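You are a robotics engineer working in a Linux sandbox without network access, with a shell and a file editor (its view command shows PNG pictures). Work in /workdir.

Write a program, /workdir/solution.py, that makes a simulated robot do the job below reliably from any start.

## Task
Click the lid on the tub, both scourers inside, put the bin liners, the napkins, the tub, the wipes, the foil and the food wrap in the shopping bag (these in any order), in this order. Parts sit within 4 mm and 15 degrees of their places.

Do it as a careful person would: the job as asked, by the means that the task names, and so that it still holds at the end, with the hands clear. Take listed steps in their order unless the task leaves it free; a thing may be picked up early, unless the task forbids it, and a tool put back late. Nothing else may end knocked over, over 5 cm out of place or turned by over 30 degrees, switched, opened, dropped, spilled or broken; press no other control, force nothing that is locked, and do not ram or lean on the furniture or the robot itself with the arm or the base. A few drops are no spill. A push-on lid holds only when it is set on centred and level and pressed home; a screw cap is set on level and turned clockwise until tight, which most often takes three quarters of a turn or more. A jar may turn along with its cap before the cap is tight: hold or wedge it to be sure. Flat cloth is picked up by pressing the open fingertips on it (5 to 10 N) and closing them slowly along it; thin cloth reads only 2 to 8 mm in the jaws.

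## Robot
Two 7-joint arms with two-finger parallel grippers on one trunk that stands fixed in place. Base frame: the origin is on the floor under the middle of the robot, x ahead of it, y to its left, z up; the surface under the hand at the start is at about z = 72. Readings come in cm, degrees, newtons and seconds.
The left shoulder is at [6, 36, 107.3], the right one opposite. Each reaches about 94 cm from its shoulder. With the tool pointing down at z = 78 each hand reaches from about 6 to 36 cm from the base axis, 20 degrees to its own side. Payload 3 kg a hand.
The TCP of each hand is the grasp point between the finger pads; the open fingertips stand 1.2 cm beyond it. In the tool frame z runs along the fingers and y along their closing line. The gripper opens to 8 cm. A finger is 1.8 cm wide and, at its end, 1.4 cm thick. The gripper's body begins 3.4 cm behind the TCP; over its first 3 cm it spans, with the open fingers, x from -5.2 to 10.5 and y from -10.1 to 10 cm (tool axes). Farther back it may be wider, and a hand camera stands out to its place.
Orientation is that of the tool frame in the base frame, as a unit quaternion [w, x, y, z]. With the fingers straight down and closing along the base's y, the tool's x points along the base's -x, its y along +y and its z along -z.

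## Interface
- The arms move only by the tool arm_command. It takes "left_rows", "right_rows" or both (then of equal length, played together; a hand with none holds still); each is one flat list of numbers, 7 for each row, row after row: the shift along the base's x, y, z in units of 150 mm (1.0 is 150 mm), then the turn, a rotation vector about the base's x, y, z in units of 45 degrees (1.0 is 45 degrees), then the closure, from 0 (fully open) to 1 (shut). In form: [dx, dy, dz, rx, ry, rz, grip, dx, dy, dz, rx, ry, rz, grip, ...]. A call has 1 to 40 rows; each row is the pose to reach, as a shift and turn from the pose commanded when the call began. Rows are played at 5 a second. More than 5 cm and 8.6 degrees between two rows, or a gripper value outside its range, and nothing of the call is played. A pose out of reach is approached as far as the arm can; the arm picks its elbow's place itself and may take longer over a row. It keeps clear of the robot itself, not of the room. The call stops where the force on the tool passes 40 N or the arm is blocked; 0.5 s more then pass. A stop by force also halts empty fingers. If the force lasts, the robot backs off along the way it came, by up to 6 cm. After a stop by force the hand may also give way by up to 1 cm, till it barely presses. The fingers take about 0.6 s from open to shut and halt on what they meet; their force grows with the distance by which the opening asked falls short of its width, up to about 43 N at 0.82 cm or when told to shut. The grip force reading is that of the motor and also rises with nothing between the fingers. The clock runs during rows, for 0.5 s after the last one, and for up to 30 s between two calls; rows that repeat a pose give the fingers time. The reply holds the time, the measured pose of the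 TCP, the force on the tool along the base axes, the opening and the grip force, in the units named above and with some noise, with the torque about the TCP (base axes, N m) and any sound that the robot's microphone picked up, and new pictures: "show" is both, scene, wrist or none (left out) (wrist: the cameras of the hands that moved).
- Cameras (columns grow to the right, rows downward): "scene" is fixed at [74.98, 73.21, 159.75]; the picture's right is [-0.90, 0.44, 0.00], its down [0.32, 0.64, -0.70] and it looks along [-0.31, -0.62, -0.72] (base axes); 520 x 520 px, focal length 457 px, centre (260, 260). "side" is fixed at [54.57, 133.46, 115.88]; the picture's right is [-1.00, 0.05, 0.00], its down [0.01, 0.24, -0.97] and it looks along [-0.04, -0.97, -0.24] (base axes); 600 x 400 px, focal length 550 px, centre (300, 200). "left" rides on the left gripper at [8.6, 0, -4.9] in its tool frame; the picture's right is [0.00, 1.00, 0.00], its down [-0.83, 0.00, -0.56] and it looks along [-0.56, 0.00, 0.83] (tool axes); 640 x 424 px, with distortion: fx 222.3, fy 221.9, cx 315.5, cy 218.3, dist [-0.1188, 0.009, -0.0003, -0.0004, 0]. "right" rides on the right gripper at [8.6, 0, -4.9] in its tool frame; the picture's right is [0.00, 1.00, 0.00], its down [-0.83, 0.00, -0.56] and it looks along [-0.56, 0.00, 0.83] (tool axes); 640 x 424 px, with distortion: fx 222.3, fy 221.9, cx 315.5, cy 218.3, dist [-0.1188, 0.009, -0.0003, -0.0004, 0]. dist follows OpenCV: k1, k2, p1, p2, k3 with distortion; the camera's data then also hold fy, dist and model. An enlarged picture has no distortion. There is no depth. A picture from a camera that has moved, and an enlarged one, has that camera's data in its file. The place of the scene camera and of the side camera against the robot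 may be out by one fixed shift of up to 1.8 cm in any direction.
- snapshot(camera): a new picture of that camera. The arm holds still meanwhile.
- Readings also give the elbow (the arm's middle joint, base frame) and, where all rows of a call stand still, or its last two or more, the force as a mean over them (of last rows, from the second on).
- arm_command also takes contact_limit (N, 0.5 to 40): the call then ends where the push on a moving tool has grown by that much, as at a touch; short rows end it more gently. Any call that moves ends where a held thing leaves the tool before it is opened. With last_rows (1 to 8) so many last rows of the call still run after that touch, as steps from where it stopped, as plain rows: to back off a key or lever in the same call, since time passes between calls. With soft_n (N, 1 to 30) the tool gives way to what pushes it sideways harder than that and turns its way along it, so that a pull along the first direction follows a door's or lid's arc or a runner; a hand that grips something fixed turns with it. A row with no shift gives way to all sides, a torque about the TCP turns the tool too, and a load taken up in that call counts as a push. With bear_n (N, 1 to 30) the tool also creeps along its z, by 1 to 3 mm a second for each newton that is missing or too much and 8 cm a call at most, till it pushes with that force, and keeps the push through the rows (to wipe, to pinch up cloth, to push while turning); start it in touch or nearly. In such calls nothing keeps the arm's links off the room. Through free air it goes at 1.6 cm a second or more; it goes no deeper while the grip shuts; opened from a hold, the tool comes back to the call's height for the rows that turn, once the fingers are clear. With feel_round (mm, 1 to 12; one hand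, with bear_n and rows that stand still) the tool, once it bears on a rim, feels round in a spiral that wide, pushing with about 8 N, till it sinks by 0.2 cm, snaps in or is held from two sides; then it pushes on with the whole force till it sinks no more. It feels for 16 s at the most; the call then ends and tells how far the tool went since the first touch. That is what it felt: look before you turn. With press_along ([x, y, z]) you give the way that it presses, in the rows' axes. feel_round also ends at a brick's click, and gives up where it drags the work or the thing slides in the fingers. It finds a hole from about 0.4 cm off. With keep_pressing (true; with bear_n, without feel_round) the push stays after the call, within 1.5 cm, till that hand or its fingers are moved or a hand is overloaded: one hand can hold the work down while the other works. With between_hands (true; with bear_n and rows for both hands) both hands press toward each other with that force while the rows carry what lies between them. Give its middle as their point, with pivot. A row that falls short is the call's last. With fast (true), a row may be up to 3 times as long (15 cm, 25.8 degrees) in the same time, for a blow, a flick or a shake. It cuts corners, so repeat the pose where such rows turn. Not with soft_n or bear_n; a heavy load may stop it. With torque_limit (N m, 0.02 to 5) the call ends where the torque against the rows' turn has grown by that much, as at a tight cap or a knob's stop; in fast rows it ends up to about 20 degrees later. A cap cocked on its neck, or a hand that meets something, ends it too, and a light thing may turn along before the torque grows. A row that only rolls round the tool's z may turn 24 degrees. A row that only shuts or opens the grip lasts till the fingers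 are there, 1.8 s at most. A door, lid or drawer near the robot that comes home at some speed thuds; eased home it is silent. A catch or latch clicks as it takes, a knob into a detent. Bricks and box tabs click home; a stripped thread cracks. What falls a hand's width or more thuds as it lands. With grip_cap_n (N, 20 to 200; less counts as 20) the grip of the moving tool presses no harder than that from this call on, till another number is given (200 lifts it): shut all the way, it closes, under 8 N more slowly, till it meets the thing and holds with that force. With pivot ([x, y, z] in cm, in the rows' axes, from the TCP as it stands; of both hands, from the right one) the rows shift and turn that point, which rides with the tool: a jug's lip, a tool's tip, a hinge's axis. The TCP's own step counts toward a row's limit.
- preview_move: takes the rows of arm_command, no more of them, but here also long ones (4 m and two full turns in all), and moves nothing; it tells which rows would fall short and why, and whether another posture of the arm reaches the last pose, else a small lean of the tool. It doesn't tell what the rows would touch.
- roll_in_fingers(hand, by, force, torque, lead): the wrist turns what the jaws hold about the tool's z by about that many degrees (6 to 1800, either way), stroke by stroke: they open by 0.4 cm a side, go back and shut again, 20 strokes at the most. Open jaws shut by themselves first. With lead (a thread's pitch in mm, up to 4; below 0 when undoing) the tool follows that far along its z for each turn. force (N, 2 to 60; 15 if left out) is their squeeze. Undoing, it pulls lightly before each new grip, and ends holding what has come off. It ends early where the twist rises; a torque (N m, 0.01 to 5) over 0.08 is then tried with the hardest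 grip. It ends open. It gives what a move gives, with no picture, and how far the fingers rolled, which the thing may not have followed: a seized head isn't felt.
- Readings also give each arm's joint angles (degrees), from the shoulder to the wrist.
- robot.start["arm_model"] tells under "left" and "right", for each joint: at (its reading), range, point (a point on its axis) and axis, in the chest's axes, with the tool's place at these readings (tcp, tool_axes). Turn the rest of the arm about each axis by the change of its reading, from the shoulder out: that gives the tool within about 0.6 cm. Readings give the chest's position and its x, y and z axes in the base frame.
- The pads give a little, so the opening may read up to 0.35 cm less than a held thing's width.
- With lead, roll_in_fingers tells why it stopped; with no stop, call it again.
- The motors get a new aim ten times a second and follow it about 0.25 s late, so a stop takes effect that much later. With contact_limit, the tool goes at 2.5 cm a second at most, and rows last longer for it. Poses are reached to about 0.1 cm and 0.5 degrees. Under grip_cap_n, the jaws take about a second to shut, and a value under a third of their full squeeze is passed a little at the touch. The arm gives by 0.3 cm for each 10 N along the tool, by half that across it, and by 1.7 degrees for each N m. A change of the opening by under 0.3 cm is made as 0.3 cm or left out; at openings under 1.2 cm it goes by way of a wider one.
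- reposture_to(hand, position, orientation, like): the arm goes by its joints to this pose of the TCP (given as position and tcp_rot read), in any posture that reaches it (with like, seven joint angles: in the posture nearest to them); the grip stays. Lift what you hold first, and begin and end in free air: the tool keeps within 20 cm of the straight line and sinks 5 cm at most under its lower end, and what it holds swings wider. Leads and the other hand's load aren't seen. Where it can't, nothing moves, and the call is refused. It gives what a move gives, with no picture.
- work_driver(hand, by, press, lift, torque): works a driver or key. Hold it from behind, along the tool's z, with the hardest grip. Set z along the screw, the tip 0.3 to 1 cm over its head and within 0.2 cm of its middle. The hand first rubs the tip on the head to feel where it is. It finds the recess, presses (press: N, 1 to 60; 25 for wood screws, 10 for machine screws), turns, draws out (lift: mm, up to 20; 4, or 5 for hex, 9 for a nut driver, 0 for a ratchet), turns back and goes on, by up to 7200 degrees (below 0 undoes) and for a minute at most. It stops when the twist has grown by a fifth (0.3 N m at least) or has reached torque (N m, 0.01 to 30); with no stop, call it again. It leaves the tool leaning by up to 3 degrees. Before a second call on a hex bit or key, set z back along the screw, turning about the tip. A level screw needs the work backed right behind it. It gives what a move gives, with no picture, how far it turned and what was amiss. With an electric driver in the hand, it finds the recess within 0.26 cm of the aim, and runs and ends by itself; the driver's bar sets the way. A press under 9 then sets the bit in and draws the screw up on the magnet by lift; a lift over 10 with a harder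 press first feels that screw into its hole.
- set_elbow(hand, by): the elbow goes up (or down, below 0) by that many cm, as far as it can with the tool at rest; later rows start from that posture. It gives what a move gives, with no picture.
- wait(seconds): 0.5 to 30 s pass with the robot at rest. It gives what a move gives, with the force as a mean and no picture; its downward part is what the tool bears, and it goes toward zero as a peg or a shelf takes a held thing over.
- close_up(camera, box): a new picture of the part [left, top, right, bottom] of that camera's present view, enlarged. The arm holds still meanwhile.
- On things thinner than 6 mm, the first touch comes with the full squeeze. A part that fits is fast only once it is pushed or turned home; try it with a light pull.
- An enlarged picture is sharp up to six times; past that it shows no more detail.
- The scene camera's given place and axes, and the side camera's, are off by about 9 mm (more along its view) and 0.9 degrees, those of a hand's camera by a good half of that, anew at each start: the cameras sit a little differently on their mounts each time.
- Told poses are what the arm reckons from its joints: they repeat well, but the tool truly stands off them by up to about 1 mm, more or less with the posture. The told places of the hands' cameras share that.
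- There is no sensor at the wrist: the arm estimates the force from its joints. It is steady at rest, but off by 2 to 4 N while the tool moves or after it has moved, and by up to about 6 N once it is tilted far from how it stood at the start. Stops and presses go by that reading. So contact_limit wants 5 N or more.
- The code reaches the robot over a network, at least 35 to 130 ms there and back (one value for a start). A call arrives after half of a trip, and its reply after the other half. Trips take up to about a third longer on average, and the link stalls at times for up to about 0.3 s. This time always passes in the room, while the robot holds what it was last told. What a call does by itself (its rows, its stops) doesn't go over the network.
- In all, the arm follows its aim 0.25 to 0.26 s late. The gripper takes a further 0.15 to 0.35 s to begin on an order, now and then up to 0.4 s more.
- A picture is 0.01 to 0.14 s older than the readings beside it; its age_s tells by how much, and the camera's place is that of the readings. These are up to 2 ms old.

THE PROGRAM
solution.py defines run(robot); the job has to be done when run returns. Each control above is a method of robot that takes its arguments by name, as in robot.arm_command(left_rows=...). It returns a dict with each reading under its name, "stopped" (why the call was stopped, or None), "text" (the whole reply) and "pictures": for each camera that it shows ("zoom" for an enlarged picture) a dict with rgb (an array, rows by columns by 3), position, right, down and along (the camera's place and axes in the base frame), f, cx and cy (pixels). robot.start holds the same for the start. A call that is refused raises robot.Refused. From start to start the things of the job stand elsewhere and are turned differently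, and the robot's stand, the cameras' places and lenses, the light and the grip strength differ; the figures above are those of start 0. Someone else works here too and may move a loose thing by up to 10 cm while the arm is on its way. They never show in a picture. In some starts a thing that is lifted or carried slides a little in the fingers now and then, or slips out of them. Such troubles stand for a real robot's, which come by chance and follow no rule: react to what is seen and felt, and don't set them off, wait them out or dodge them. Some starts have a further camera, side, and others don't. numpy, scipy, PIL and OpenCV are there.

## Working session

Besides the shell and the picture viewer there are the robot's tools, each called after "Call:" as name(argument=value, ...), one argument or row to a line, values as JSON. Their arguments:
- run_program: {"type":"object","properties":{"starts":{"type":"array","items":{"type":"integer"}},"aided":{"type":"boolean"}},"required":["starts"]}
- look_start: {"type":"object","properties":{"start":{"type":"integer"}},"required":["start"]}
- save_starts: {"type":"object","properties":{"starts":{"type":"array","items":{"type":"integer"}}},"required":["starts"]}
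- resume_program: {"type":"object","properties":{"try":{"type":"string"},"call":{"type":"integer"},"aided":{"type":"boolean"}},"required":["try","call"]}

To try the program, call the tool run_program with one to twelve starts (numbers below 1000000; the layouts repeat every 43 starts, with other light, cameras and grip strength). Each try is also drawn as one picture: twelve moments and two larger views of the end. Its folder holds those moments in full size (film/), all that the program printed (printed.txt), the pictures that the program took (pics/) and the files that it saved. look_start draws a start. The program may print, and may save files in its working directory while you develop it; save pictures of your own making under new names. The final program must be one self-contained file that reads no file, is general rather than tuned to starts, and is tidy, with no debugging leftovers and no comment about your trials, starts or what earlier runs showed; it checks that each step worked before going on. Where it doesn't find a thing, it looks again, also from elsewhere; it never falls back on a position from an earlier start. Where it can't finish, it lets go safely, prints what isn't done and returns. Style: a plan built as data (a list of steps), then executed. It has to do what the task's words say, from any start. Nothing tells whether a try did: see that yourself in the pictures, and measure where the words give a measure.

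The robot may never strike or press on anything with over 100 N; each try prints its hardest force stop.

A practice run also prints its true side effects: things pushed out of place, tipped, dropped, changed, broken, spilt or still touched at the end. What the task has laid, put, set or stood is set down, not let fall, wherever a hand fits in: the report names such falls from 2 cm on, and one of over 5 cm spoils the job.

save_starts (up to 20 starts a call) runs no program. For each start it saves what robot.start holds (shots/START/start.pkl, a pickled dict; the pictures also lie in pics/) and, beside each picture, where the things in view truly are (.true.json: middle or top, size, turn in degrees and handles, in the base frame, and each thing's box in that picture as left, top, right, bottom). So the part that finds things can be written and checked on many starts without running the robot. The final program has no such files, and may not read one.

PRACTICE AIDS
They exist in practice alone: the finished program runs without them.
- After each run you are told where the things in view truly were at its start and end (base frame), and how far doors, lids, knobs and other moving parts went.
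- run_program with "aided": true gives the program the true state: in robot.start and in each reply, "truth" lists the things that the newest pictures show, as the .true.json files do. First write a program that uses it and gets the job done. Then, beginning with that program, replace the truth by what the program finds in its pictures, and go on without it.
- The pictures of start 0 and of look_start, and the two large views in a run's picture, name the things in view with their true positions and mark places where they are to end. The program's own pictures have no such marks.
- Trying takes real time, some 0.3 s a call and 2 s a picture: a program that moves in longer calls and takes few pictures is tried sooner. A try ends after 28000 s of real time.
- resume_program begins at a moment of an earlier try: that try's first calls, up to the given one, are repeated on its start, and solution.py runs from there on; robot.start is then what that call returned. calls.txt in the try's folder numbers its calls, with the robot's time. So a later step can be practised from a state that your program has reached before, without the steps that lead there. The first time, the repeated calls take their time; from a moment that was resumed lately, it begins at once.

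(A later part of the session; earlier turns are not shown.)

```bash
cd /workdir; cat src/c_planner.py
```

```text
# --------------------------------------------------------------------------- planning

@dataclass(frozen=True)
class Grip:
    """How the hand sits on a level thing: along it, over its middle, and leaning."""
    along: float
    rise: float
    pitch: float
    tilt: float = 0.0       # how much further the hand leans once the thing is lifted

    def carrying(self, solid):
        """The grip on a level stand-in for the tilted thing, which reaches as low as its low end."""
        along, _, rise = about(1, self.tilt) @ vec(self.along, 0, self.rise)
        return Grip(along, rise + solid.size[0] / 2 * np.sin(np.radians(abs(self.tilt))), self.pitch + self.tilt)

    def offset(self, yaw, roll):
        return about(2, yaw) @ about(0, roll) @ vec(self.along, 0, self.rise)

    def pose(self, solid, yaw, roll=0.0):
        return Pose(solid.centre + self.offset(yaw, roll), yaw, self.pitch, roll)

    def held(self, solid, pose):
        """Where the solid is with the hand at that pose."""
        return replace(solid, centre=pose.at - self.offset(pose.yaw, pose.roll), yaw=pose.yaw)


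@dataclass(frozen=True, eq=False)
class Goal:
    """A place for a thing; `beside` names the things that it is meant to touch there."""
    solid: Solid
    cost: float = 0.0
    in_bag: bool = False
    beside: tuple = ()


@dataclass(frozen=True, eq=False)
class Way:
    """Four poses that lead from the travel height down to a thing or its place."""
    cost: float
    hand: str
    high: Pose
    hover: Pose
    near: Pose
    end: Pose
    opening: float
    grip: Grip = None
    goal: Goal = None

    @property
    def poses(self):
        return [self.high, self.hover, self.near, self.end]


SHIFTS = (0.0, 1.2, -1.2, 3.0, -3.0, 5.0, -5.0)
PITCHES = (0, 15, -15, 28, -28, 34, 40, 50)
ASKEW = list(product((0, 24, -24, 12, -12), (0, 12, -12)))       # turns and rolls off square to a box
ROLLS = (0, 10, -10, 20, -20, 29, -29)
SIDESTEPS = [vec(0, 0, 0)] + [8.0 * heading(angle) for angle in range(0, 360, 45)]
ROLLING_STROKE, ROLLING_GAIN = 8.0, 2.7      # a stroke over the top of a roll, and how far that rolls it
# The way of the fingers that fold a handle out: distance inside its wall, height and lean of the hand.
# Close to the shoulder the hand has to lean, and so to end higher. It must not turn: a twisted strap snags.
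HANDLE_LIFT = [(14.5, 100, 20), (14.5, 85.4, 20), (10, 93, 18)]
HANDLE_ENDINGS = ([(4, 97.5, 14), (-2, 98, 10), (-7, 95, 5), (-10, 91, 0), (-11, 88, 0), (-9, 102, 0)],
                  [(4, 97.5, 22), (-2, 98, 30), (-6.5, 96.8, 37), (-10, 94.5, 42), (-5, 102, 42)])


def tightness(clearance, least=0.05):
    return 4.0 * max(0.0, 1.2 - clearance) ** 2 if clearance > least else np.inf


def effort(hand, poses):
    strain = max(pose.strain(hand) for pose in poses)
    return 2.0 * strain ** 6 if strain < 1.0 else np.inf


def cheapest_first(rough, work_out, limit=np.inf):
    """Yield (cost, result) by rising cost, working out no more options than that takes.

    Rough is a list, or a rising stream, of (part of the cost, option); work_out gives (the rest, result).
    """
    heap = []
    if isinstance(rough, list):
        rough = sorted(rough, key=itemgetter(0))
    for order, (part, option) in enumerate(chain(rough, [(np.inf, None)])):
        while heap and heap[0][0] <= part:
            yield heapq.heappop(heap)[::2]
        if part >= limit:
            return
        rest, result = work_out(option)
        if part + rest < limit:
            heapq.heappush(heap, (part + rest, order, result))


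def between(start, end, spacing=3.5, angle=15.0):
    distance, turn = start.away_from(end)
    steps = int(np.ceil(max(distance / spacing, turn / angle, 1.0)))
    return [start.towards(end, (i + 1) / steps) for i in range(steps)]


class Planner:
    """Chooses hands, grips and ways that stay clear of everything the world knows of."""

    def __init__(self, world, arms):
        self.world, self.arms = world, arms

    def detour(self, hand, pose):
        distance, turn = self.arms.pose[hand].away_from(pose.wound(hand))
        return 0.004 * distance + 0.002 * turn

    def swept(self, hand, poses, opening, load=None):
        """Points of the hand, and of the (grip, solid) that it holds, at all the poses."""
        points = [part for pose in poses for part in (pose.body(hand), pose.fingers(opening))]
        if load:
            points += [load[0].held(load[1], pose).surface() for pose in poses]
        return np.vstack(points)

    def crowding(self, points, ignored):
        """Cost of coming close to things; the bag gives a little, where nothing else will do."""
        off_bag = gap(points, [self.world.bag]) - 0.3
        return max(tightness(gap(points, self.world.obstacles('bag', *ignored))),
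                   -0.3 * off_bag if 'bag' in ignored else tightness(off_bag, least=-1.6))

    def brushing(self, points):
        """Cost of coming close to the handles, which give way."""
        depth = 0.0
        for handle in self.world.handles():
            level = handle.inner(points[(points[:, 2] > handle.bottom) & (points[:, 2] < handle.top + 3)])
            depth = (handle.size[:2] / 2 + 1.0 - np.abs(level[:, :2])).min(1).max(initial=depth)
        return 0.5 * depth + 0.1 * depth ** 2

    def way_down(self, hand, end, opening, ignored, load=None):
        """The best way from the travel height to a pose near the table."""
        def work_out(option):
            step, unwind = option
            near = replace(end.raised(3.6), pitch=end.pitch + (load[0].tilt if load else 0.0))
            hover = replace(near, at=near.at + 3.6 * UP + step, yaw=near.yaw - unwind)
            high = hover.level_with(TRAVEL_Z)
            poses = [end, near] + between(near, hover) + between(hover, high)
            cost = effort(hand, poses)
            if cost < np.inf:
                points = self.swept(hand, poses[2:], opening, load)
                cost += self.crowding(points, ignored) + 0.5 * self.brushing(end.body(hand))
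                cost += 1.5 * self.brushing(self.swept(hand, [hover] + between(hover, high), opening, load))
            return cost, (high, hover, near, end)

        twist = end.twist(hand)
        unwinds = (0.0, 20 * np.sign(twist)) if abs(twist) > 135 else (0.0,)
        rough = [(0.5 * step.any() + 0.04 * abs(unwind), (step, unwind)) for step in SIDESTEPS for unwind in unwinds]
        cost, poses = next(cheapest_first(rough, work_out), (np.inf, [end] * 4))
        return Way(cost, hand, *poses, opening)

    def way_on_table(self, hand, grip, solid, end, ignored):
        """The way to take a solid from the table or to set it down there."""
        skew = 0.0 if solid.size[0] == solid.size[1] else nearest_turn(end.yaw - solid.yaw, 0, 180)
        askew = np.radians(np.hypot(skew, 0 if solid.roll else end.roll))
        width = solid.size[1] / np.cos(askew) + 1.8 * np.tan(askew)
        body, fingers = end.body(hand), end.fingers(width)
        over_table = (fingers[:, 2].min() - TABLE_Z - 0.12) / max(0.01, np.sin(np.radians(abs(end.roll))))
        beside = gap(fingers, self.world.obstacles(*ignored))
        slack = min(1.3, (MAX_OPENING - width) / 2, beside / 2 + 0.1, over_table)
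        clearance = min(gap(body, [solid]) + 0.4, body[:, 2].min() - TABLE_Z)
        cost = max(self.crowding(body, ignored), tightness(clearance)) + tightness(slack + 0.15)
        if cost == np.inf or slack < 0.25:
            return Way(np.inf, hand, *[end] * 4, width)
        way = self.way_down(hand, end, width + 2 * slack, ignored, (grip, solid))
        return replace(way, cost=way.cost + cost, grip=grip)

    def way_in_bag(self, hand, grip, solid, end):
        """The way to set a solid down in the bag: in through the middle, then aside."""
        opening = solid.size[1] + 0.7
        contents = self.world.contents()
        body, fingers = end.body(hand), end.fingers(opening)
        outline = np.vstack([body, fingers, solid.surface()])
        clearance = min(self.world.room_in_bag(outline), gap(body, contents + [solid]) + 0.2,
                        gap(fingers, contents) + 0.4, body[:, 2].min() - TABLE_Z - BAG_FLOOR)
        if clearance < 0.05:
            return Way(np.inf, hand, *[end] * 4, opening)
        inward = (self.world.bag.centre - solid.centre) * [1, 1, 0]
        step = max((inward * part for part in (0.0, 0.15, 0.3)),
                   key=lambda step: self.world.room_in_bag(outline + step))
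        clear_of = max([solid.bottom] + [other.top for other in contents])
        near = end.shifted(UP * max(2.0, clear_of + 0.8 - solid.bottom))
        hover = near.shifted(step + UP)
        high = hover.level_with(TRAVEL_Z)
        cost = tightness(clearance) + effort(hand, [high, hover, end])
        return Way(cost, hand, high, hover, near, end, opening, grip)

    def ways_to_put(self, name, hand, grip, goals):
        """Ways to set down the thing as it is held, the best first."""
        def work_out(option):
            goal, flip, roll = option
            end = grip.pose(goal.solid, goal.solid.yaw + flip, roll).wound(hand)
            if end.strain(hand) > 1.0:
                return np.inf, None
            if goal.in_bag:
                way = self.way_in_bag(hand, grip, goal.solid, end)
            else:
                way = self.way_on_table(hand, grip, goal.solid, end, (name,) + goal.beside)
            return way.cost + self.detour(hand, end), replace(way, goal=goal)

        rough = [(goal.cost + 0.01 * abs(roll), (goal, flip, roll))
                 for goal, flip in product(goals, (0, 180))
                 for roll in (ROLLS if goal.solid.roll and goal.in_bag else (0,))]
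        return (replace(way, cost=cost) for cost, way in cheapest_first(rough, work_out))

    def ways_to_take(self, name, solid, exact=False, like=None, limit=np.inf):
        """Ways to take the thing, the best first; `like` keeps to the grip of an earlier way.

        A thing taken askew stays partly so in the jaws, which will not do where its place is to be exact.
        """
        def work_out(option):
            hand, grip, yaw, roll, skew = option
            end = replace(grip.pose(solid, yaw, roll), yaw=yaw + skew).wound(hand)
            if end.strain(hand) > 1.0:
                return np.inf, None
            way = self.way_on_table(hand, grip, solid, end, ignored)
            return way.cost + self.detour(hand, end), way

        kind, is_round = KINDS[name], name in SCOURERS
        ignored = (name, 'bag') if self.world.is_on_wall(solid) else (name,)
        yaws = range(0, 360, 30) if is_round else (solid.yaw, solid.yaw + 180)
        shifts = [shift for shift in SHIFTS if abs(shift) <= max(solid.size[0] / 2 - 2.45, 0)]
        pitches = [pitch for pitch in PITCHES if pitch >= 0 or solid.size[0] / 2 < CAMERA_AT[0]]
        styles = [(0.0, 0, kind.tilt), (0.0, 0, -kind.tilt)] if kind.tilt else list(product(shifts, pitches, (0.0,)))
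        twists = [(0, 0)] if exact or is_round or kind.tilt else ASKEW
        if solid.roll:
            twists = list(product((0,) if exact else (0, 24, -24), ROLLS))
        rough = []
        for hand, (shift, pitch, tilt), (skew, roll) in product(SHOULDERS, styles, twists):
            askew = np.hypot(skew, 0 if solid.roll else roll)
            grip = Grip(shift, solid.size[2] / 2 - kind.depth + 0.3 * bool(askew), pitch, tilt)
            if like is None or (hand, grip) == (like.hand, like.grip):
                cost = 0.04 * abs(pitch) + 0.03 * abs(roll) + (0.3 + 0.75 * kind.fins) * abs(shift) + 0.15 * askew
                rough += [(cost + 0.3 * (hand != self.arms.working), (hand, grip, yaw, roll, skew)) for yaw in yaws]
        return cheapest_first(rough, work_out, limit)

    def first_followable(self, ways, lead=()):
        """The first way that the arm can really follow; ways like a refused one are passed over."""
        refused = []
        for way in islice(ways, 60):
            if any(way.hand == other.hand and way.end.is_near(other.end, 8.0, 15.0) for other in refused):
                continue
            if self.arms.can_follow(way.hand, [*lead, *way.poses]):
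                return way
            refused.append(way)
            if len(refused) == 6:
                break
        return None

    def transfer(self, name, goals, limit=np.inf, like=None):
        """The best way to take the thing such that it can go on to a goal, or None."""
        @lru_cache(maxsize=None)
        def onward(hand, grip):
            put = next(self.ways_to_put(name, hand, grip.carrying(solid), goals), None)
            return put.cost if put else np.inf

        solid, bound = self.world.loose[name], like.cost + 1.5 if like else limit
        takes = self.ways_to_take(name, solid, any(goal.in_bag or goal.beside for goal in goals), like, bound)
        for cost, take in islice(cheapest_first(takes, lambda way: (onward(way.hand, way.grip), way), bound), 12):
            if self.arms.can_follow(take.hand, take.poses) and self.first_followable(
                    self.ways_to_put(name, take.hand, take.grip.carrying(solid), goals), take.poses + [take.high]):
                return replace(take, cost=cost)
        return self.transfer(name, goals, limit) if like else None

    def placement(self, name, hand, grip, goals):
        return self.first_followable(self.ways_to_put(name, hand, grip, goals))

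    def ways_straight_down(self, name, solid, hands, depth):
        """Upright ways onto the middle of the solid, the best first."""
        grip = Grip(0.0, solid.size[2] / 2 - depth, 0.0)
        ends = [(hand, grip.pose(solid, solid.yaw + flip).wound(hand)) for hand in hands for flip in (0, 180)]
        ways = [self.way_on_table(hand, grip, solid, end, (name,)) for hand, end in ends if end.strain(hand) < 1]
        return sorted((way for way in ways if way.cost < np.inf),
                      key=lambda way: way.cost + self.detour(way.hand, way.end))

    def bag_goals(self, name, leeway):
        """Steady places in the bag: close to the thing's slot (leeway 0), round about it (1) or anywhere (2)."""
        solid, (x, y, yaw, height) = KINDS[name].at(0, 0, 0), SLOTS[name]
        steps = range(-3, 4) if leeway else (0, 1, -1)
        places = [(x + 0.8 * i, y + 0.8 * j, yaw + 7 * k) for i, j, k in product(steps, repeat=3)]
        if leeway > 1:
            places = product(np.arange(-4.5, 5, 1.5), np.arange(-9, 9.1, 1.5), range(0, 180, 15))
        goals = []
        for u, v, angle in places:
            there = self.world.from_bag(replace(solid, centre=vec(u, v, 0), yaw=angle))
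            clearance = self.world.room_in_bag(there.surface(50.0))
            if clearance < 0.2:
                continue
            there, margin = self.world.rested_in_bag(there, 1.8 if KINDS[name].tilt else 0.35)
            over = max(0.0, there.bottom - TABLE_Z - BAG_FLOOR - height)
            off = np.hypot(u - x, v - y) + 0.1 * abs(nearest_turn(angle, yaw, 180) - yaw)
            cost = min(1.2 * off, 3.0) + over + tightness(margin / 1.6)
            if cost < np.inf and there.top < self.world.bag.top - 1:
                goals.append(Goal(there, cost, in_bag=True))
        if not goals and leeway < 2:
            return self.bag_goals(name, leeway + 1)
        return sorted(goals, key=lambda goal: goal.cost)[:60]

    def is_handy(self, name, solid, hand):
        """Whether that hand can come straight down on the solid with room to spare."""
        return any(way.cost < 1.5 and way.end.strain(hand) < 0.8
                   for way in self.ways_straight_down(name, solid, [hand], KINDS[name].depth))

    def free_spots(self, name, solid, hands):
        """Places on the table, near where the solid is, that are handy for one of the hands."""
        def work_out(there):
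            free = (self.world.on_table(there, 2.5)
                    and gap(there.surface(), self.world.obstacles(name)) > 2.5
                    and any(self.is_handy(name, there, hand) for hand in hands))
            return (0.0 if free else np.inf), there

        table = self.world.table
        xs, ys = (np.arange(-half + 6, half - 5, 4.0) for half in table.size[:2] / 2)
        rough = []
        for x, y, yaw in product(xs, ys, range(0, 180, 30)):
            there = replace(solid, centre=table.outer([x, y, solid.size[2] / 2]), yaw=yaw)
            rough.append((0.04 * np.linalg.norm((there.centre - solid.centre)[:2]), there))
        return [Goal(there, cost) for cost, there in islice(cheapest_first(rough, work_out), 80)]

    def pushing_pose(self, name, side, turn, pitch):
        """The pose and opening that push the thing towards that side: from behind, or from inside the tub."""
        solid = self.world.loose[name]
        depth, face = solid.size[1::-1] if side % 180 else solid.size[:2]
        height = solid.size[2] * 0.85 if solid.roll else max(2.3, solid.size[2] * 0.6)
        pose = Pose(solid.centre, solid.yaw + turn, pitch).level_with(TABLE_Z + height)
        if name == 'tub' and not self.world.seated and turn % 180:
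            return pose.shifted(0.022 * pitch * heading(pose.yaw) - 0.3 * UP), 3.4
        opening = 0.5 if (turn - side) % 180 else min(4.8, face - 3.0)
        fingers, direction = pose.fingers(opening), heading(solid.yaw + side)
        ahead = (fingers[fingers[:, 2] < solid.top + 0.4] - pose.at) @ direction
        return pose.shifted(-(depth / 2 + ahead.max(initial=0.0) + 0.25) * direction), opening

    def rolling_pose(self, name, side, turn, pitch):
        """The pose and opening from which the fingertips, drawn over a roll, roll it towards that side."""
        solid, opening = self.world.loose[name], 3.0
        pose, direction = Pose(solid.centre, solid.yaw + turn, pitch), heading(solid.yaw + side)
        lowest = min(pose.fingers(opening), key=itemgetter(2))
        behind = solid.size[1] / 2 + (lowest - solid.centre) @ direction
        return pose.shifted((solid.top - 0.25 - lowest[2]) * UP - behind * direction), opening

    def shove(self, name):
        """A way down to the thing, a stroke that makes it easier to take, and how far it follows; or None."""
        world, solid = self.world, self.world.loose[name]

        @lru_cache(maxsize=None)
        def onward(side, length):
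            there = solid.shifted(length * heading(solid.yaw + side))
            outline = there.surface(1.5)
            if length and not (world.on_table(there, 1.0) and gap(outline, [world.bag] + world.furniture()) > 0.2):
                return np.inf
            jostling = max(0.0, 0.5 - gap(outline, world.others(name)))
            return 2.0 * jostling + next(self.ways_to_take(name, there), (np.inf,))[0]

        def work_out(option):
            hand, end, opening, side, length, rolling = option
            stroke, gain = np.outer((ROLLING_STROKE, ROLLING_GAIN) if rolling else (length, length),
                                    heading(solid.yaw + side))
            body = end.body(hand)
            points = np.vstack([body, end.fingers(opening)])
            passed = np.vstack([points + stroke * part for part in (0.0, 0.5, 1.0)] + [points + stroke + 6 * UP])
            cost = effort(hand, [end.shifted(stroke)]) + 0.3 * self.crowding(passed, (name,))
            cost += 0.3 * tightness(min(body[:, 2].min() - TABLE_Z - 0.3, gap(body, [solid])))
            if cost == np.inf or not onward(side, length) < onward(0, 0.0) - 1.0:
                return np.inf, None
            way = self.way_down(hand, end, opening, (name,))
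            return cost + 0.5 * way.cost + onward(side, length), (way, stroke, gain)

        rough, quarters = [], range(0, 360, 90)
        for side, turn, pitch, rolling in product(quarters, quarters, (0, 15, -15, 25, -25, 35), (False, True)):
            if rolling and not (solid.roll and side % 180 and turn % 180):
                continue
            end, opening = (self.rolling_pose if rolling else self.pushing_pose)(name, side, turn, pitch)
            for hand, length in product(SHOULDERS, (4.0, 6.0, 8.5, 11.5)):
                if end.strain(hand) < 1.0:
                    cost = 0.02 * abs(pitch) + 0.15 * length + 1.5 * (opening < 1 or rolling)
                    rough.append((cost, (hand, end.wound(hand), opening, side, length, rolling)))
        for _, (way, stroke, gain) in islice(cheapest_first(rough, work_out), 8):
            if self.arms.can_follow(way.hand, way.poses + [way.end.shifted(stroke)]):
                return way, stroke, gain
        return None

    def handle_arc(self, wall):
        """A hand and the poses that swing the handle of that wall from over the opening to outside."""
        bag = replace(self.world.bag, yaw=self.world.bag.yaw + 90 - 90 * wall)
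        rough = []
        for hand, side, pitch, (cost, ending) in product(SHOULDERS, (1, -1), (0, 20, -20), enumerate(HANDLE_ENDINGS)):
            start = Pose(bag.centre, bag.yaw + 90 * side, pitch, 20 * side).wound(hand)
            poses = [replace(start, at=bag.outer([x - bag.size[0] / 2, 0, z - bag.centre[2]]), roll=lean * side)
                     for x, z, lean in HANDLE_LIFT + ending]
            rough.append((cost + effort(hand, poses) + 0.1 * abs(pitch) + self.detour(hand, poses[0]), (hand, poses)))
        options = (option for _, option in cheapest_first(rough, lambda option: (0.0, option)))
        return next((option for option in options if self.arms.can_follow(*option)), None)

    def viewpoint(self, target, height, slant, avoid):
        """A hand and a pose that look down at the target, away from earlier camera places."""
        rough = []
        for hand, back, yaw in product(SHOULDERS, (0.15, 0.3, 0.45, 0.6), range(0, 360, 30)):
            camera = vec(target[0], target[1], TABLE_Z + height) - back * height * heading(yaw)
            pose = Pose(camera - about(2, yaw) @ FINGERS_DOWN @ CAMERA_AT, yaw).wound(hand)
            cost = effort(hand, [pose]) + 4 * abs(back - slant) + 2 * self.detour(hand, pose)
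            cost += 0.3 * (hand != self.arms.working)
            cost += sum(0.15 * max(0.0, 20.0 - np.linalg.norm(camera - other)) for other in avoid)
            rough.append((cost, (hand, pose, camera)))

        def work_out(option):
            hand, pose, camera = option
            cost = 0.0
            if self.world.table:
                cost += tightness(gap(pose.body(hand), self.world.furniture()) - 2.0)
            if self.world.bag and self.world.bag.distance(target) > 0:
                sight = camera + np.linspace(0, 0.9, 30)[:, None] * (target - camera)
                cost += 1.5 * max(0.0, 2.0 - gap(sight, [self.world.bag]))
                cost += 0.4 * max(0.0, 2.0 - gap(sight, self.world.handles()))
            return cost, (hand, pose)

        options = (option for _, option in islice(cheapest_first(rough, work_out), 8))
        return next(((hand, pose) for hand, pose in options if self.arms.can_follow(hand, [pose])), None)

    def is_clear(self, hand, start, end, load):
        """Whether the hand may go straight from one pose to the other."""
        poses = between(start, end)
        points = self.swept(hand, poses, self.arms.width(hand), load and (load.grip, load.solid))
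        return (effort(hand, poses) < np.inf and gap(points, self.world.obstacles()) > 1.0
                and gap(points, self.world.handles()) > 0.5)
```

```bash
cd /workdir; cat src/a_geometry.py; cat runs/086_start1007/printed.txt; cat runs/086_start1011/printed.txt
```

```text
"""Close the scourer tub and pack the shopping bag.

Lengths are in cm, angles in degrees, forces in N, all in the robot's base frame.
"""
import heapq
import re
from collections import Counter
from dataclasses import dataclass, field, replace
from functools import lru_cache
from itertools import chain, count, islice, product
from operator import itemgetter

import cv2
import numpy as np
from scipy import ndimage
from scipy.spatial.transform import Rotation

# --------------------------------------------------------------------------- shapes

TABLE_Z = 72.0
UP = np.array([0.0, 0.0, 1.0])
UNCHECKED = 1.0         # the doubt about a place that no picture has borne out yet
LOST = np.inf


def vec(*values):
    return np.array(values, float)


def unit(v):
    return v / np.linalg.norm(v)


def about(axis, degrees):
    """Rotation matrix about axis 0, 1 or 2."""
    c, s = np.cos(np.radians(degrees)), np.sin(np.radians(degrees))
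    i, j = (axis + 1) % 3, (axis + 2) % 3
    m = np.eye(3)
    m[i, i], m[i, j], m[j, i], m[j, j] = c, -s, s, c
    return m


def heading(yaw):
    return about(2, yaw)[:, 0]


def bearing(v):
    return np.degrees(np.arctan2(v[1], v[0]))


def nearest_turn(angle, to, period=360.0):
    return (angle - to + period / 2) % period - period / 2 + to


@lru_cache(maxsize=None)
def shell(xs, ys, zs, spacing):
    """Points on the surface of the box that spans the three ranges."""
    axes = [np.linspace(a, b, int(np.ceil(abs(b - a) / spacing)) + 1) for a, b in (xs, ys, zs)]
    points = np.array(list(product(*axes)))
    return points[((points == [xs[0], ys[0], zs[0]]) | (points == [xs[1], ys[1], zs[1]])).any(1)]


@dataclass(frozen=True, eq=False)
class Solid:
    """An upright box, or a roll lying along its length; yaw is the heading of the length."""
    centre: np.ndarray
    yaw: float
    size: np.ndarray
    roll: bool = False
    doubt: float = UNCHECKED
    proof: float = 1.0      # the merit of the best match that has shown it to be there
    overturned: bool = False

    @property
    def bottom(self):
        return self.centre[2] - self.size[2] / 2

    @property
    def top(self):
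        return self.centre[2] + self.size[2] / 2

    def shifted(self, by):
        return replace(self, centre=self.centre + by)

    def outer(self, points):
        return np.asarray(points, float) @ about(2, self.yaw).T + self.centre

    def inner(self, points):
        return (np.asarray(points, float) - self.centre) @ about(2, self.yaw)

    def surface(self, spacing=2.5):
        half = self.size / 2
        points = shell(*zip(-half, half), spacing).copy()
        if self.roll:
            points[:, 1:] *= half[1] / np.maximum(np.hypot(*points[:, 1:].T), half[1])[:, None]
        return self.outer(points)

    def distance(self, points):
        """Signed distance from each point to the surface."""
        q = np.abs(self.inner(points))
        if self.roll:
            q = np.stack([q[..., 0], np.hypot(q[..., 1], q[..., 2])], -1) - self.size[:2] / 2
        else:
            q = q - self.size / 2
        return np.linalg.norm(np.maximum(q, 0), axis=-1) + np.minimum(q.max(-1), 0)

    def hides(self, eye, points, margin=0.0):
        """Whether the box round the solid lies between the eye and each point."""
        start = self.inner(eye)
        faces = np.multiply.outer((-1, 1), self.size / 2 + margin) - start
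        crossings = faces[:, None] / (self.inner(points) - start + 1e-9)
        return crossings.min(0).max(1).clip(0) < crossings.max(0).min(1).clip(max=1)

    def rise(self, aside):
        """How far the upper side is over the middle, that far from the centre line."""
        return np.sqrt(np.maximum(self.size[2] ** 2 / 4 - self.roll * aside ** 2, 0))

    def height_at(self, points):
        """Height of the upper side under each point; 0 beside the solid."""
        q = np.abs(self.inner(points))
        return np.where((q[:, :2] < self.size[:2] / 2).all(1), self.centre[2] + self.rise(q[:, 1]), 0.0)


def gap(points, solids):
    """Least distance from the points to any of the solids, counted up to 5 cm."""
    low, high = points.min(0) - 5.0, points.max(0) + 5.0
    near = [s for s in solids
            if np.linalg.norm(s.centre - s.centre.clip(low, high)) < np.linalg.norm(s.size) / 2]
    return min([5.0] + [solid.distance(points).min() for solid in near])


# --------------------------------------------------------------------------- the hand

FINGERS_DOWN = np.diag([-1.0, 1.0, -1.0])
MAX_OPENING = 8.0
FINGERTIP = 1.2
CAMERA_AT = vec(8.6, 0.0, -4.9)
HAND_BODY = np.vstack([
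    shell((-2.0, 2.0), (-10.1, 10.1), (-6.0, -3.4), 2.1),
    shell((-2.8, 2.8), (-10.1, 10.1), (-11.0, -6.5), 2.9),
    shell((-5.2, -3.0), (-1.8, 1.8), (-9.0, -5.0), 2.2),
    shell((7.3, 10.5), (-1.3, 1.3), (-8.0, -4.3), 2.0),
    shell((-2.8, 2.8), (-9.0, 9.0), (-15.0, -12.0), 3.0),
    shell((-4.0, 4.0), (-4.0, 4.0), (-24.0, -15.0), 4.0)])
FINGER = np.array([(x, y, z)
                   for z, ys in ((1.2, (0, 0.7, 1.45)), (0.4, (0, 1.45)), (-0.45, (0, 1.45)),
                                 (-1.3, (1.0, 2.0)), (-2.1, (1.2, 2.55)), (-3.4, (1.2, 2.55)))
                   for y in ys for x in (-0.9, 0.9)])
SHOULDERS = {'left': vec(6.0, 36.0, 107.3), 'right': vec(6.0, -36.0, 107.3)}
WRIST_MIDDLE = {'left': -45.0, 'right': 45.0}


@dataclass(frozen=True, eq=False)
class Pose:
    """A pose of the TCP. Pitch leans the hand about its closing line and raises the camera."""
    at: np.ndarray
    yaw: float
    pitch: float = 0.0
    roll: float = 0.0

    @property
    def axes(self):
        return about(2, self.yaw) @ about(0, self.roll) @ about(1, self.pitch) @ FINGERS_DOWN

    def shifted(self, by):
        return replace(self, at=self.at + by)

    def raised(self, by):
        """The pose lifted square to its closing line."""
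        return self.shifted(by * (about(2, self.yaw) @ about(0, self.roll))[:, 2])

    def level_with(self, z):
        return replace(self, at=vec(self.at[0], self.at[1], z))

    def towards(self, other, t):
        return Pose(*(a + t * (b - a) for a, b in zip(vars(self).values(), vars(other).values())))

    def away_from(self, other):
        """Distance and turn between two poses."""
        turn = vec(self.yaw - other.yaw, self.pitch - other.pitch, self.roll - other.roll)
        return np.linalg.norm(self.at - other.at), np.linalg.norm(turn)

    def is_near(self, other, distance, turn):
        return all(np.less(self.away_from(other), (distance, turn)))

    def fingers(self, opening):
        finger = FINGER + [0, opening / 2, 0]
        return np.vstack([finger, finger * [1, -1, 1]]) @ self.axes.T + self.at

    def wrist(self, hand):
        """Centre of the wrist, and the way from the shoulder to it across the tool."""
        along = self.axes[:, 2]
        flange = self.at - 21.0 * along
        out = flange - SHOULDERS[hand]
        out = unit(out - along * (out @ along))
        return flange - 8.8 * out, out

    def body(self, hand):
        centre, out = self.wrist(hand)
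        along = self.axes[:, 2]
        housing = centre + np.array(list(product((-5, 0, 5), (-5, 0, 5), (4.5,)))) @ [
            out, np.cross(along, out), along]
        return np.vstack([HAND_BODY @ self.axes.T + self.at, housing])

    def twist(self, hand):
        """How far the last joint is turned from the middle of its range."""
        out, axes = self.wrist(hand)[1], self.axes
        return nearest_turn(np.degrees(np.arctan2(-out @ axes[:, 1], -out @ axes[:, 0])) - WRIST_MIDDLE[hand], 0)

    def wound(self, hand):
        """The same pose, with its yaw counted the way the last joint can turn."""
        yaw = bearing(self.at - SHOULDERS[hand]) + WRIST_MIDDLE[hand] + self.twist(hand)
        return replace(self, yaw=nearest_turn(self.yaw, yaw))

    def strain(self, hand):
        """0 for an easy pose, over 1 for one that the arm cannot take."""
        stretch = np.linalg.norm(self.wrist(hand)[0] - SHOULDERS[hand])
        return max(0.0, (stretch - 62.0) / 9.3, (26.0 - stretch) / 6.5, (abs(self.twist(hand)) - 120.0) / 34.0)
Setback: the lid slipped out
Setback: the fingers met something over the closed tub
Setback: no sign of the closed tub on the table
Setback: no sign of the closed tub on the table
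Setback: no sign of the closed tub on the table
Setback: no sign of the closed tub on the table
Setback: no sign of the closed tub on the table
Setback: no sign of the closed tub on the table
Setback: no sign of the closed tub on the table
Setback: no sign of the closed tub on the table
Setback: no sign of the closed tub on the table
Not done: click the lid home; fold the handles out of the way; bag the food wrap; bag the bin liners; bag the foil; bag the wipes; bag the napkins; bag the closed tub
Setback: the place of the foil has changed
Setback: the right hand stopped: stopped in row 6 (right hand): the held thing left the tool; the commanded pose is now the measured one
Done.
```

```bash
cd /workdir; ls runs/086_start1007; ls runs/086_start1007/pics | grep png | tr '\n' ' '; sed -n 85,140p runs/086_start1007/calls.txt | cut -c1-220; cat dev/mont.py
```

```text
calls.txt
film
film.png
pics
printed.txt
solution.py
000_left.png 000_right.png 000_scene.png 000_side.png 005_right.png 009_right.png 014_left.png 018_left.png 023_left.png 030_left.png 038_left.png 048_left.png 053_left.png 058_left.png 067_left.png 077_left.png 082_left.png 089_left.png 099_left.png 104_left.png 108_left.png 123_left.png 126_left.png 135_left.png 138_left.png 143_left.png 147_left.png 150_left.png 155_left.png 158_left.png 162_left.png 166_left.png 170_left.png 173_left.png 177_left.png 180_left.png 186_right.png 189_right.png 193_right.png 196_right.png 197_right.png 201_left.png 205_left.png 208_left.png 211_left.png 215_left.png 218_left.png 221_left.png 226_right.png 229_right.png 232_right.png 235_right.png 238_right.png 242_right.png 243_right.png 247_left.png 250_left.png 254_left.png 258_left.png 261_left.png 266_left.png 269_left.png 272_left.png 276_left.png 281_right.png 285_right.png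 288_right.png 291_right.png 292_right.png 296_left.png 300_left.png 303_left.png 306_left.png 310_left.png 314_left.png 317_left.png 320_left.png 323_left.png 329_right.png 332_right.png 335_right.png 339_right.png 340_right.png 345_left.png 348_left.png 351_left.png 355_left.png 359_left.png 363_left.png 366_left.png 369_left.png 372_left.png 378_right.png 381_right.png 384_right.png 387_right.png 388_right.png 392_left.png 396_left.png 399_left.png 402_left.png 406_left.png 410_left.png 413_left.png 416_left.png 419_left.png 423_right.png 426_right.png 430_right.png 433_right.png 434_right.png 438_left.png 441_left.png 444_left.png 447_left.png 450_left.png 454_left.png 457_left.png 461_right.png 464_right.png 467_right.png 470_right.png 473_right.png 476_right.png 477_right.png 482_left.png 485_left.png 488_left.png 492_left.png 495_left.png 499_left.png 503_left.png 506_left.png 509_left.png 514_right.png 517_right.png 520_right.png 523_right.png 524_right.png 529_left.png 533_left.png 536_left.png 539_left.png 543_left.png 546_left.png 550_left.png 553_left.png 556_left.png 560_right.png 563_right.png 566_right.png 569_right.png 570_right.png 85 108.6 s arm_command
86 108.8 s snapshot
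87 110.1 s preview_move
88 110.3 s preview_move
89 112.1 s arm_command
90 112.3 s snapshot
91 114.0 s preview_move
92 114.2 s preview_move
93 115.0 s arm_command
94 116.7 s arm_command
95 119.8 s arm_command
96 121.6 s arm_command
97 123.0 s arm_command
98 124.2 s arm_command
99 126.1 s arm_command
100 126.2 s preview_move
101 128.1 s arm_command
102 128.2 s snapshot
103 129.1 s preview_move
104 130.2 s arm_command
105 130.3 s snapshot
106 130.9 s preview_move
107 131.8 s arm_command
108 133.6 s arm_command
109 135.6 s arm_command
110 137.5 s arm_command
111 138.9 s arm_command
112 140.1 s arm_command
113 140.3 s snapshot
114 141.2 s preview_move
115 142.6 s arm_command
116 142.8 s snapshot
117 144.2 s preview_move
118 145.0 s arm_command
119 146.3 s arm_command
120 146.5 s snapshot
121 150.0 s arm_command
122 152.8 s arm_command
123 152.9 s snapshot
124 154.3 s preview_move
125 155.3 s arm_command
126 155.5 s snapshot
127 156.6 s preview_move
128 161.7 s arm_command
129 162.5 s arm_command
130 162.7 s snapshot
131 163.8 s preview_move
132 167.2 s arm_command
133 167.4 s snapshot
134 168.7 s preview_move
135 170.5 s arm_command
136 170.6 s snapshot
137 171.9 s preview_move
138 177.0 s arm_command
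139 178.7 s arm_command
140 178.8 s snapshot
import pickle,cv2,numpy as np,sys
cam=sys.argv[1]; ss=[int(a) for a in sys.argv[3:]]
ims=[]
for s in ss:
    st=pickle.load(open(f'shots/{s}/start.pkl','rb'))
    im=st['pictures'][cam]['rgb'][...,::-1].copy()
    cv2.putText(im,str(s),(5,20),0,0.7,(0,255,255),2)
    ims.append(im)
n=3
while len(ims)%n: ims.append(ims[0]*0)
cv2.imwrite(sys.argv[2],np.vstack([np.hstack(ims[i:i+n]) for i in range(0,len(ims),n)]))
```

```bash
cd /workdir; sed -n 265,300p runs/086_start1011/calls.txt | cut -c1-260; ls runs/086_start1011/pics | grep png | tr '\n' ' '
```

```text
265 338.9 s preview_move
266 340.7 s arm_command
267 340.7 s snapshot
268 341.8 s preview_move
269 341.9 s preview_move
270 342.7 s arm_command
271 343.8 s arm_command
272 343.9 s snapshot
273 347.4 s arm_command
274 349.0 s arm_command
275 350.6 s arm_command
276 351.9 s arm_command
277 353.1 s arm_command
278 353.1 s preview_move
279 354.9 s arm_command
280 358.7 s arm_command
281 358.8 s snapshot
282 359.0 s preview_move
283 359.8 s arm_command
284 361.5 s arm_command
285 362.6 s arm_command
286 364.2 s arm_command
287 365.4 s arm_command
288 365.4 s snapshot
289 367.1 s preview_move
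290 368.6 s arm_command
291 368.7 s snapshot
292 370.1 s preview_move
293 370.2 s preview_move
294 372.4 s arm_command
295 372.4 s snapshot
296 372.7 s preview_move
297 372.8 s preview_move
298 374.5 s arm_command
299 374.6 s snapshot
300 374.7 s preview_move
000_left.png 000_right.png 000_scene.png 000_side.png 005_right.png 009_right.png 014_left.png 017_left.png 022_left.png 026_left.png 033_left.png 042_left.png 051_left.png 056_left.png 062_left.png 070_left.png 080_left.png 085_left.png 091_left.png 101_left.png 111_left.png 114_left.png 119_left.png 138_left.png 143_left.png 156_left.png 163_right.png 167_right.png 174_right.png 183_right.png 193_right.png 196_right.png 203_left.png 208_left.png 214_left.png 223_left.png 233_left.png 236_left.png 242_left.png 246_left.png 252_left.png 255_left.png 264_right.png 268_right.png 282_right.png 292_right.png 295_right.png 301_right.png 305_right.png 310_right.png 320_right.png 327_right.png 330_right.png 334_right.png 339_right.png 345_right.png 356_right.png 365_right.png 368_right.png 376_left.png 380_left.png 385_left.png 395_left.png 404_left.png 407_left.png 
```

```bash
cd /workdir; cat > dev/pm.py <<'EOF'
import cv2,numpy as np,sys,glob
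run=sys.argv[1]; ims=[]
for a in sys.argv[2:]:
    f=glob.glob(f'runs/{run}/pics/{int(a):03d}_*.png')[0]
    im=cv2.imread(f); cv2.putText(im,f.split('/')[-1],(5,20),0,0.7,(0,255,255),2); ims.append(im)
n=2 if len(ims)<=4 else 3
while len(ims)%n: ims.append(ims[0]*0)
cv2.imwrite('/tmp/a.png',np.vstack([np.hstack(ims[i:i+n]) for i in range(0,len(ims),n)]))
EOF
python3 dev/pm.py 086_start1007 89 99 104 108 123 126
```

```text
(no output)
```

View /tmp/a.png

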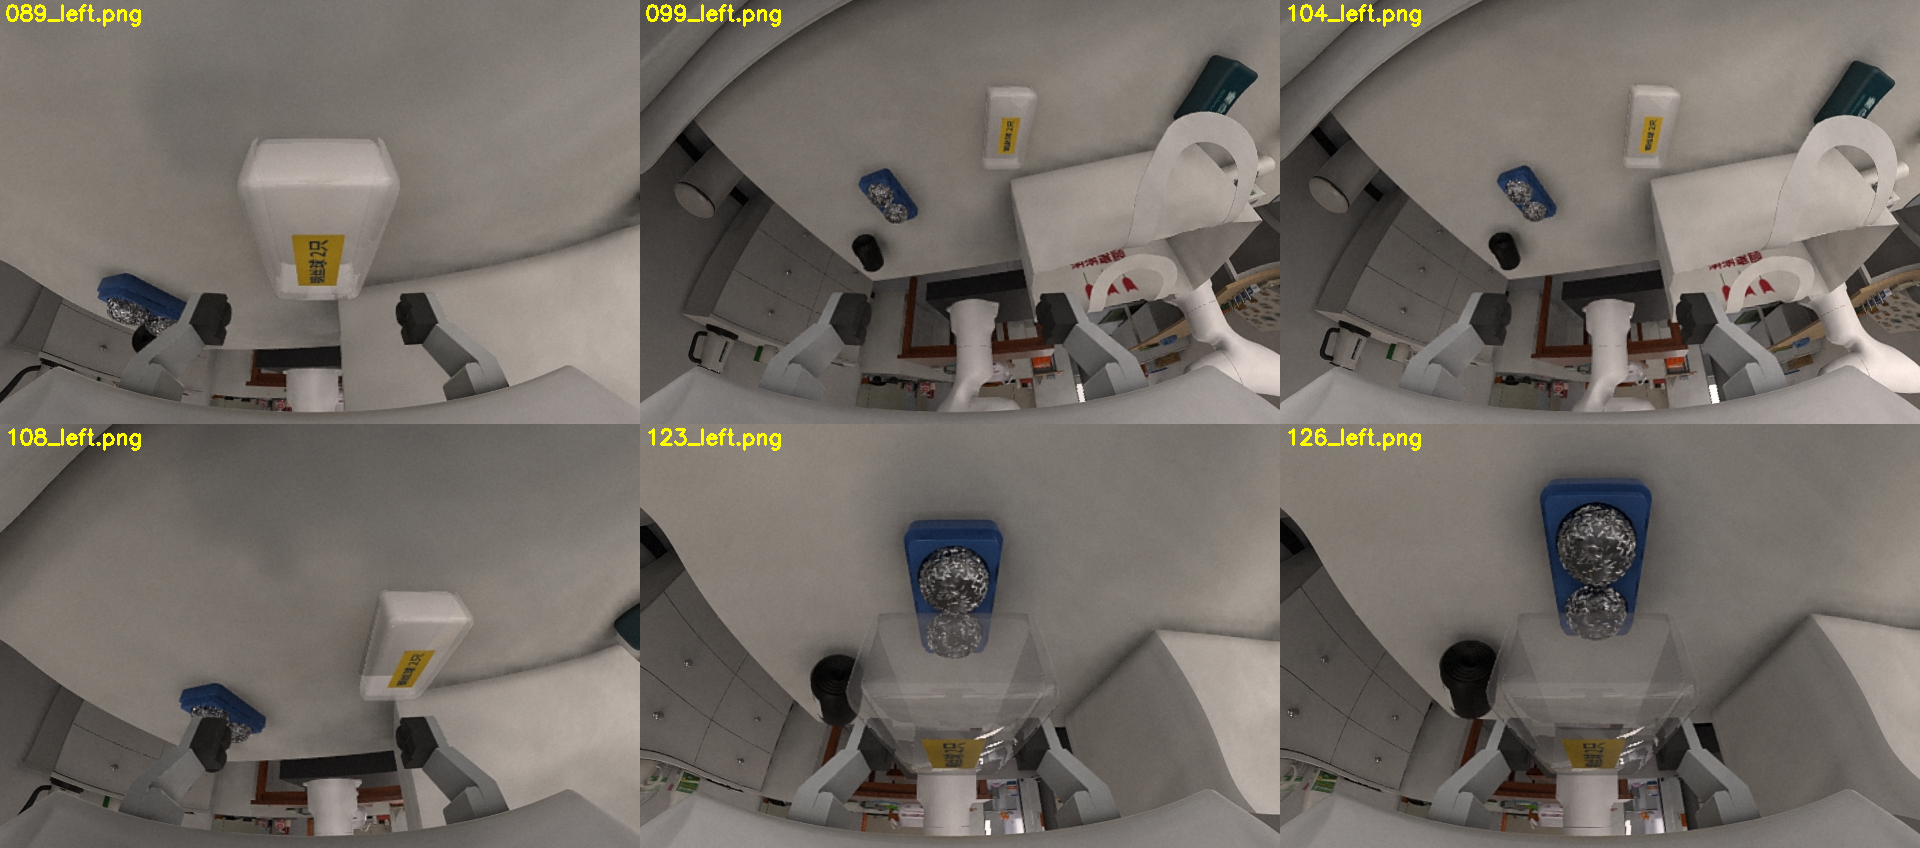

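```bash
cd /workdir; python3 dev/pm.py 086_start1007 135 138 143 147 150 155
```

```text
(no output)
```

View /tmp/a.png

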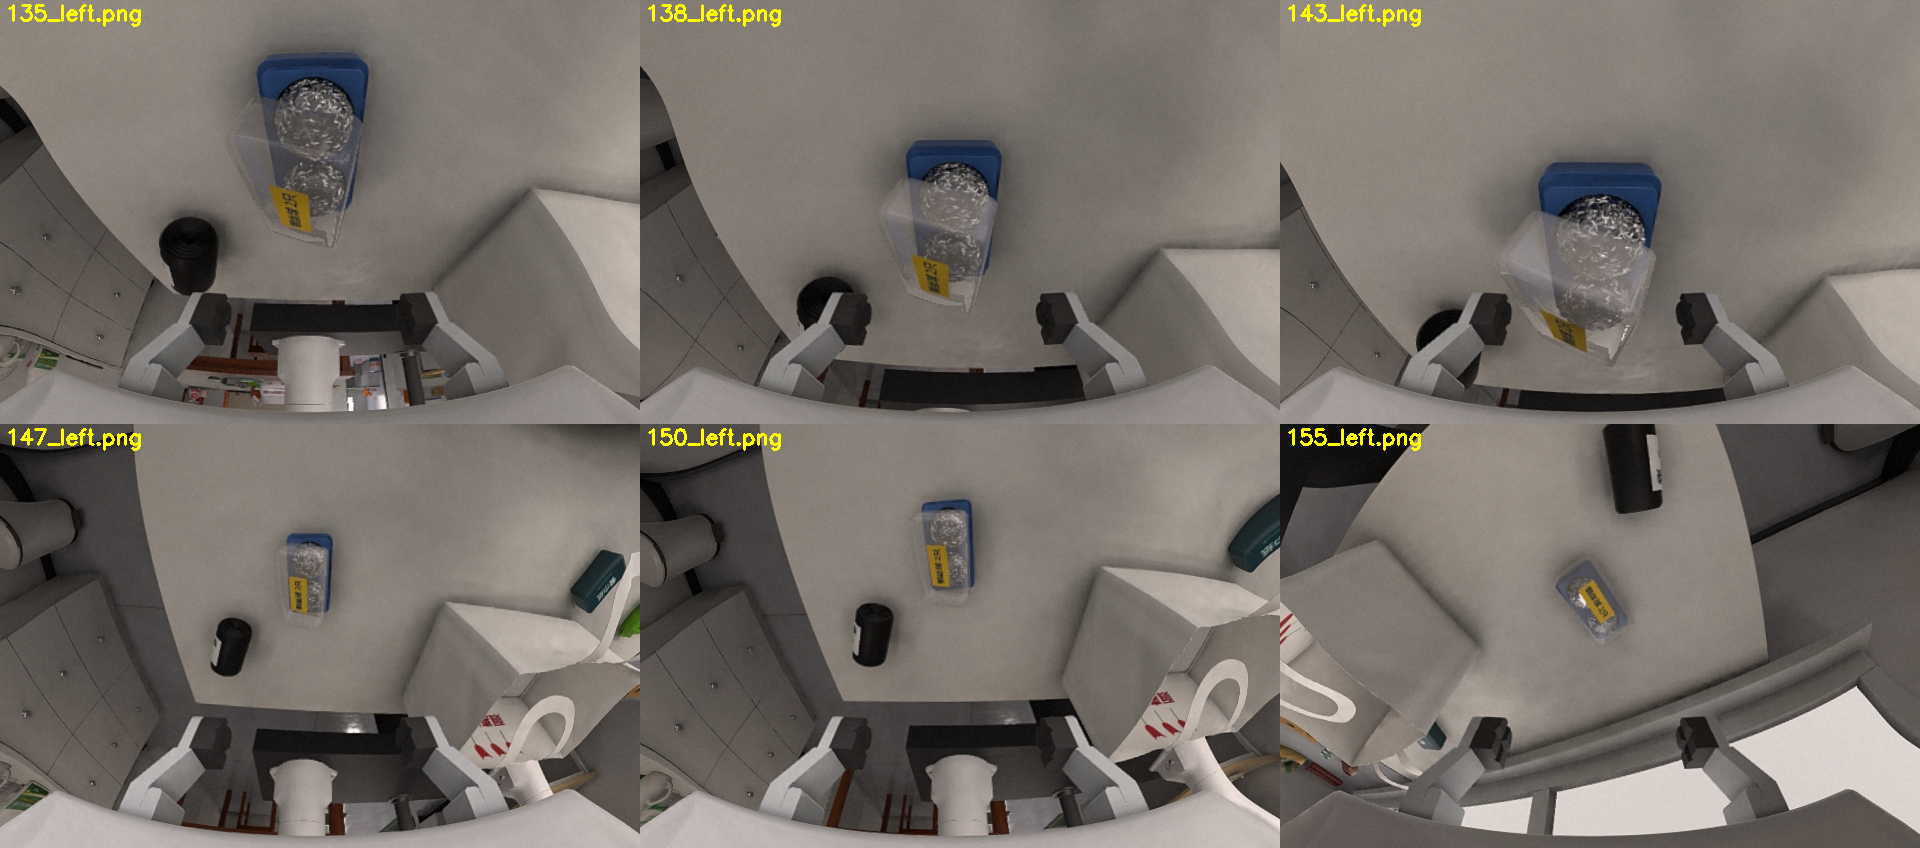

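```bash
cd /workdir; python3 dev/pm.py 086_start1011 264 268 282 292 295 301; cat dev/build.sh; cat dev/resume.py; cat dev/chaos.py
```

```text
#!/bin/bash
# build.sh aided|trace|final
cd /workdir
case $1 in
 aided) cat src/[a-d]_*.py dev/aided_eyes.py src/f_*.py dev/trace.py > ${2:-solution.py};;
 trace) cat src/[a-f]_*.py dev/trace.py > ${2:-solution.py};;
 chaos) cat src/[a-f]_*.py dev/trace.py dev/chaos.py > ${2:-solution.py};;
 final) cat src/[a-f]_*.py > ${2:-solution.py};;
esac
# resume.py RUN_START CALL ['python code run before the plan, with job'] [until-step-title]: builds solution.py that goes on from that shot
import sys,os,pickle,numpy as np
d,k=sys.argv[1],int(sys.argv[2]); code=sys.argv[3] if len(sys.argv)>3 else 'pass'; until=sys.argv[4] if len(sys.argv)>4 else None
S=pickle.load(open(f"/workdir/runs/{d.replace('_','_start')}/shots.pkl",'rb')); s=[x for x in S if x['n']<=k][-1]
s={a:b for a,b in s.items() if a not in('truth','cam')}; s['mounts']={x['hand']:x['mount'] for x in S if 'mount' in x}
os.system('/workdir/dev/build.sh trace')
body='\n'.join('        '+l for l in code.split('\n'))
open('/workdir/solution.py','a').write(f'''
_S = _pickle.loads({pickle.dumps(s)!r})
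def _run(robot):
    job = Job(robot); w = job.world; s = _S; robot.job = job; robot.step = 'resume'
    w.table = Solid(**s['table']); w.bag = Solid(**s['bag']); w.loose = {{n: Solid(**x) for n, x in s['loose'].items()}}; w.seated = dict(s['seated']); w.covered = s['covered']
    for n, x in s['packed'].items(): w.pack(n, Solid(**x))
    if w.covered and 'lid' not in w.loose: job.arms.sounds = ['snap']
    w.drooping = [] if w.packed else None
    job.arms.working = hand = s['hand']; arms = job.arms
    for h, m in s['mounts'].items(): job.eyes.mountings[h] = [m] * 5
    arms.closure[hand] = 1 - arms.width(hand) / 8
    if s['load']:
        n = s['load'][0]; job.load = Load(n, KINDS[n].at(0, 0, 0), Grip(**s['load'][1]))
        arms.closure[hand] = 1.0 if KINDS[n].squeeze is None else 1 - (KINDS[n].size[1] - KINDS[n].squeeze) / 8
    def drop(x, y, yaw=None, z=98.0):
        p = arms.pose[hand]; arms.go(hand, p.level_with(98.0))
        arms.go(hand, replace(p, at=w.bag.outer([x, y, z - w.bag.centre[2]]), yaw=p.yaw if yaw is None else nearest_turn(yaw, p.yaw, 180)))
        arms.open(hand, 8.0); arms.go(hand, arms.pose[hand].level_with(99.0)); job.attempt(Job.recover)
    if True:
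{body}
    plan = PLAN if not {until!r} else PLAN[:1 + [x.title for x in PLAN].index({until!r})]
    undone = job.carry_out(plan)
    job.attempt(Job.withdraw)
    print('Not done: ' + '; '.join(step.title for step in undone) if undone else 'Done.')
''')
print('resume at',s['n'],s['step'],'load',s['load'])


# ---- development only: lets go of the load at random moments
class _Chaos:
    load = None; left = 0; count = Counter(); rng = None
_play0 = Arms.play
def _play(self, hand, poses, **o):
    job, C = self.robot.job, _Chaos
    if job.load and not o and poses:
        C.rng = C.rng or np.random.default_rng(int(abs(self.robot.start['left_position'][0]) * 1000) + int(self.robot.start['pictures']['left']['rgb'].sum()) % 1000)
        if job.load is not C.load:
            C.load = job.load; C.left = C.rng.integers(4, 32) if C.rng.random() < 0.45 and C.count[job.load.name] < 1 else 10 ** 9
        if C.left < len(poses):
            n = C.left; C.left = 10 ** 9; C.count[job.load.name] += 1; poses = (poses + poses[-1:] * 3)[:n + 4]
            rows = self.rows(hand, poses); self.closure[hand] = c = max(0.0, 1 - (self.width(hand) + 2.0) / 8)
            for i in range(n, len(poses)): rows[hand + '_rows'][7 * i + 6] = c
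            self.read(self.robot.arm_command(**rows)); print('CHAOS', job.load.name, poses[n + 2].at.round())
            return 'the held thing left the tool'
        C.left -= len(poses)
    return _play0(self, hand, poses, **o)
Arms.play = _play
```

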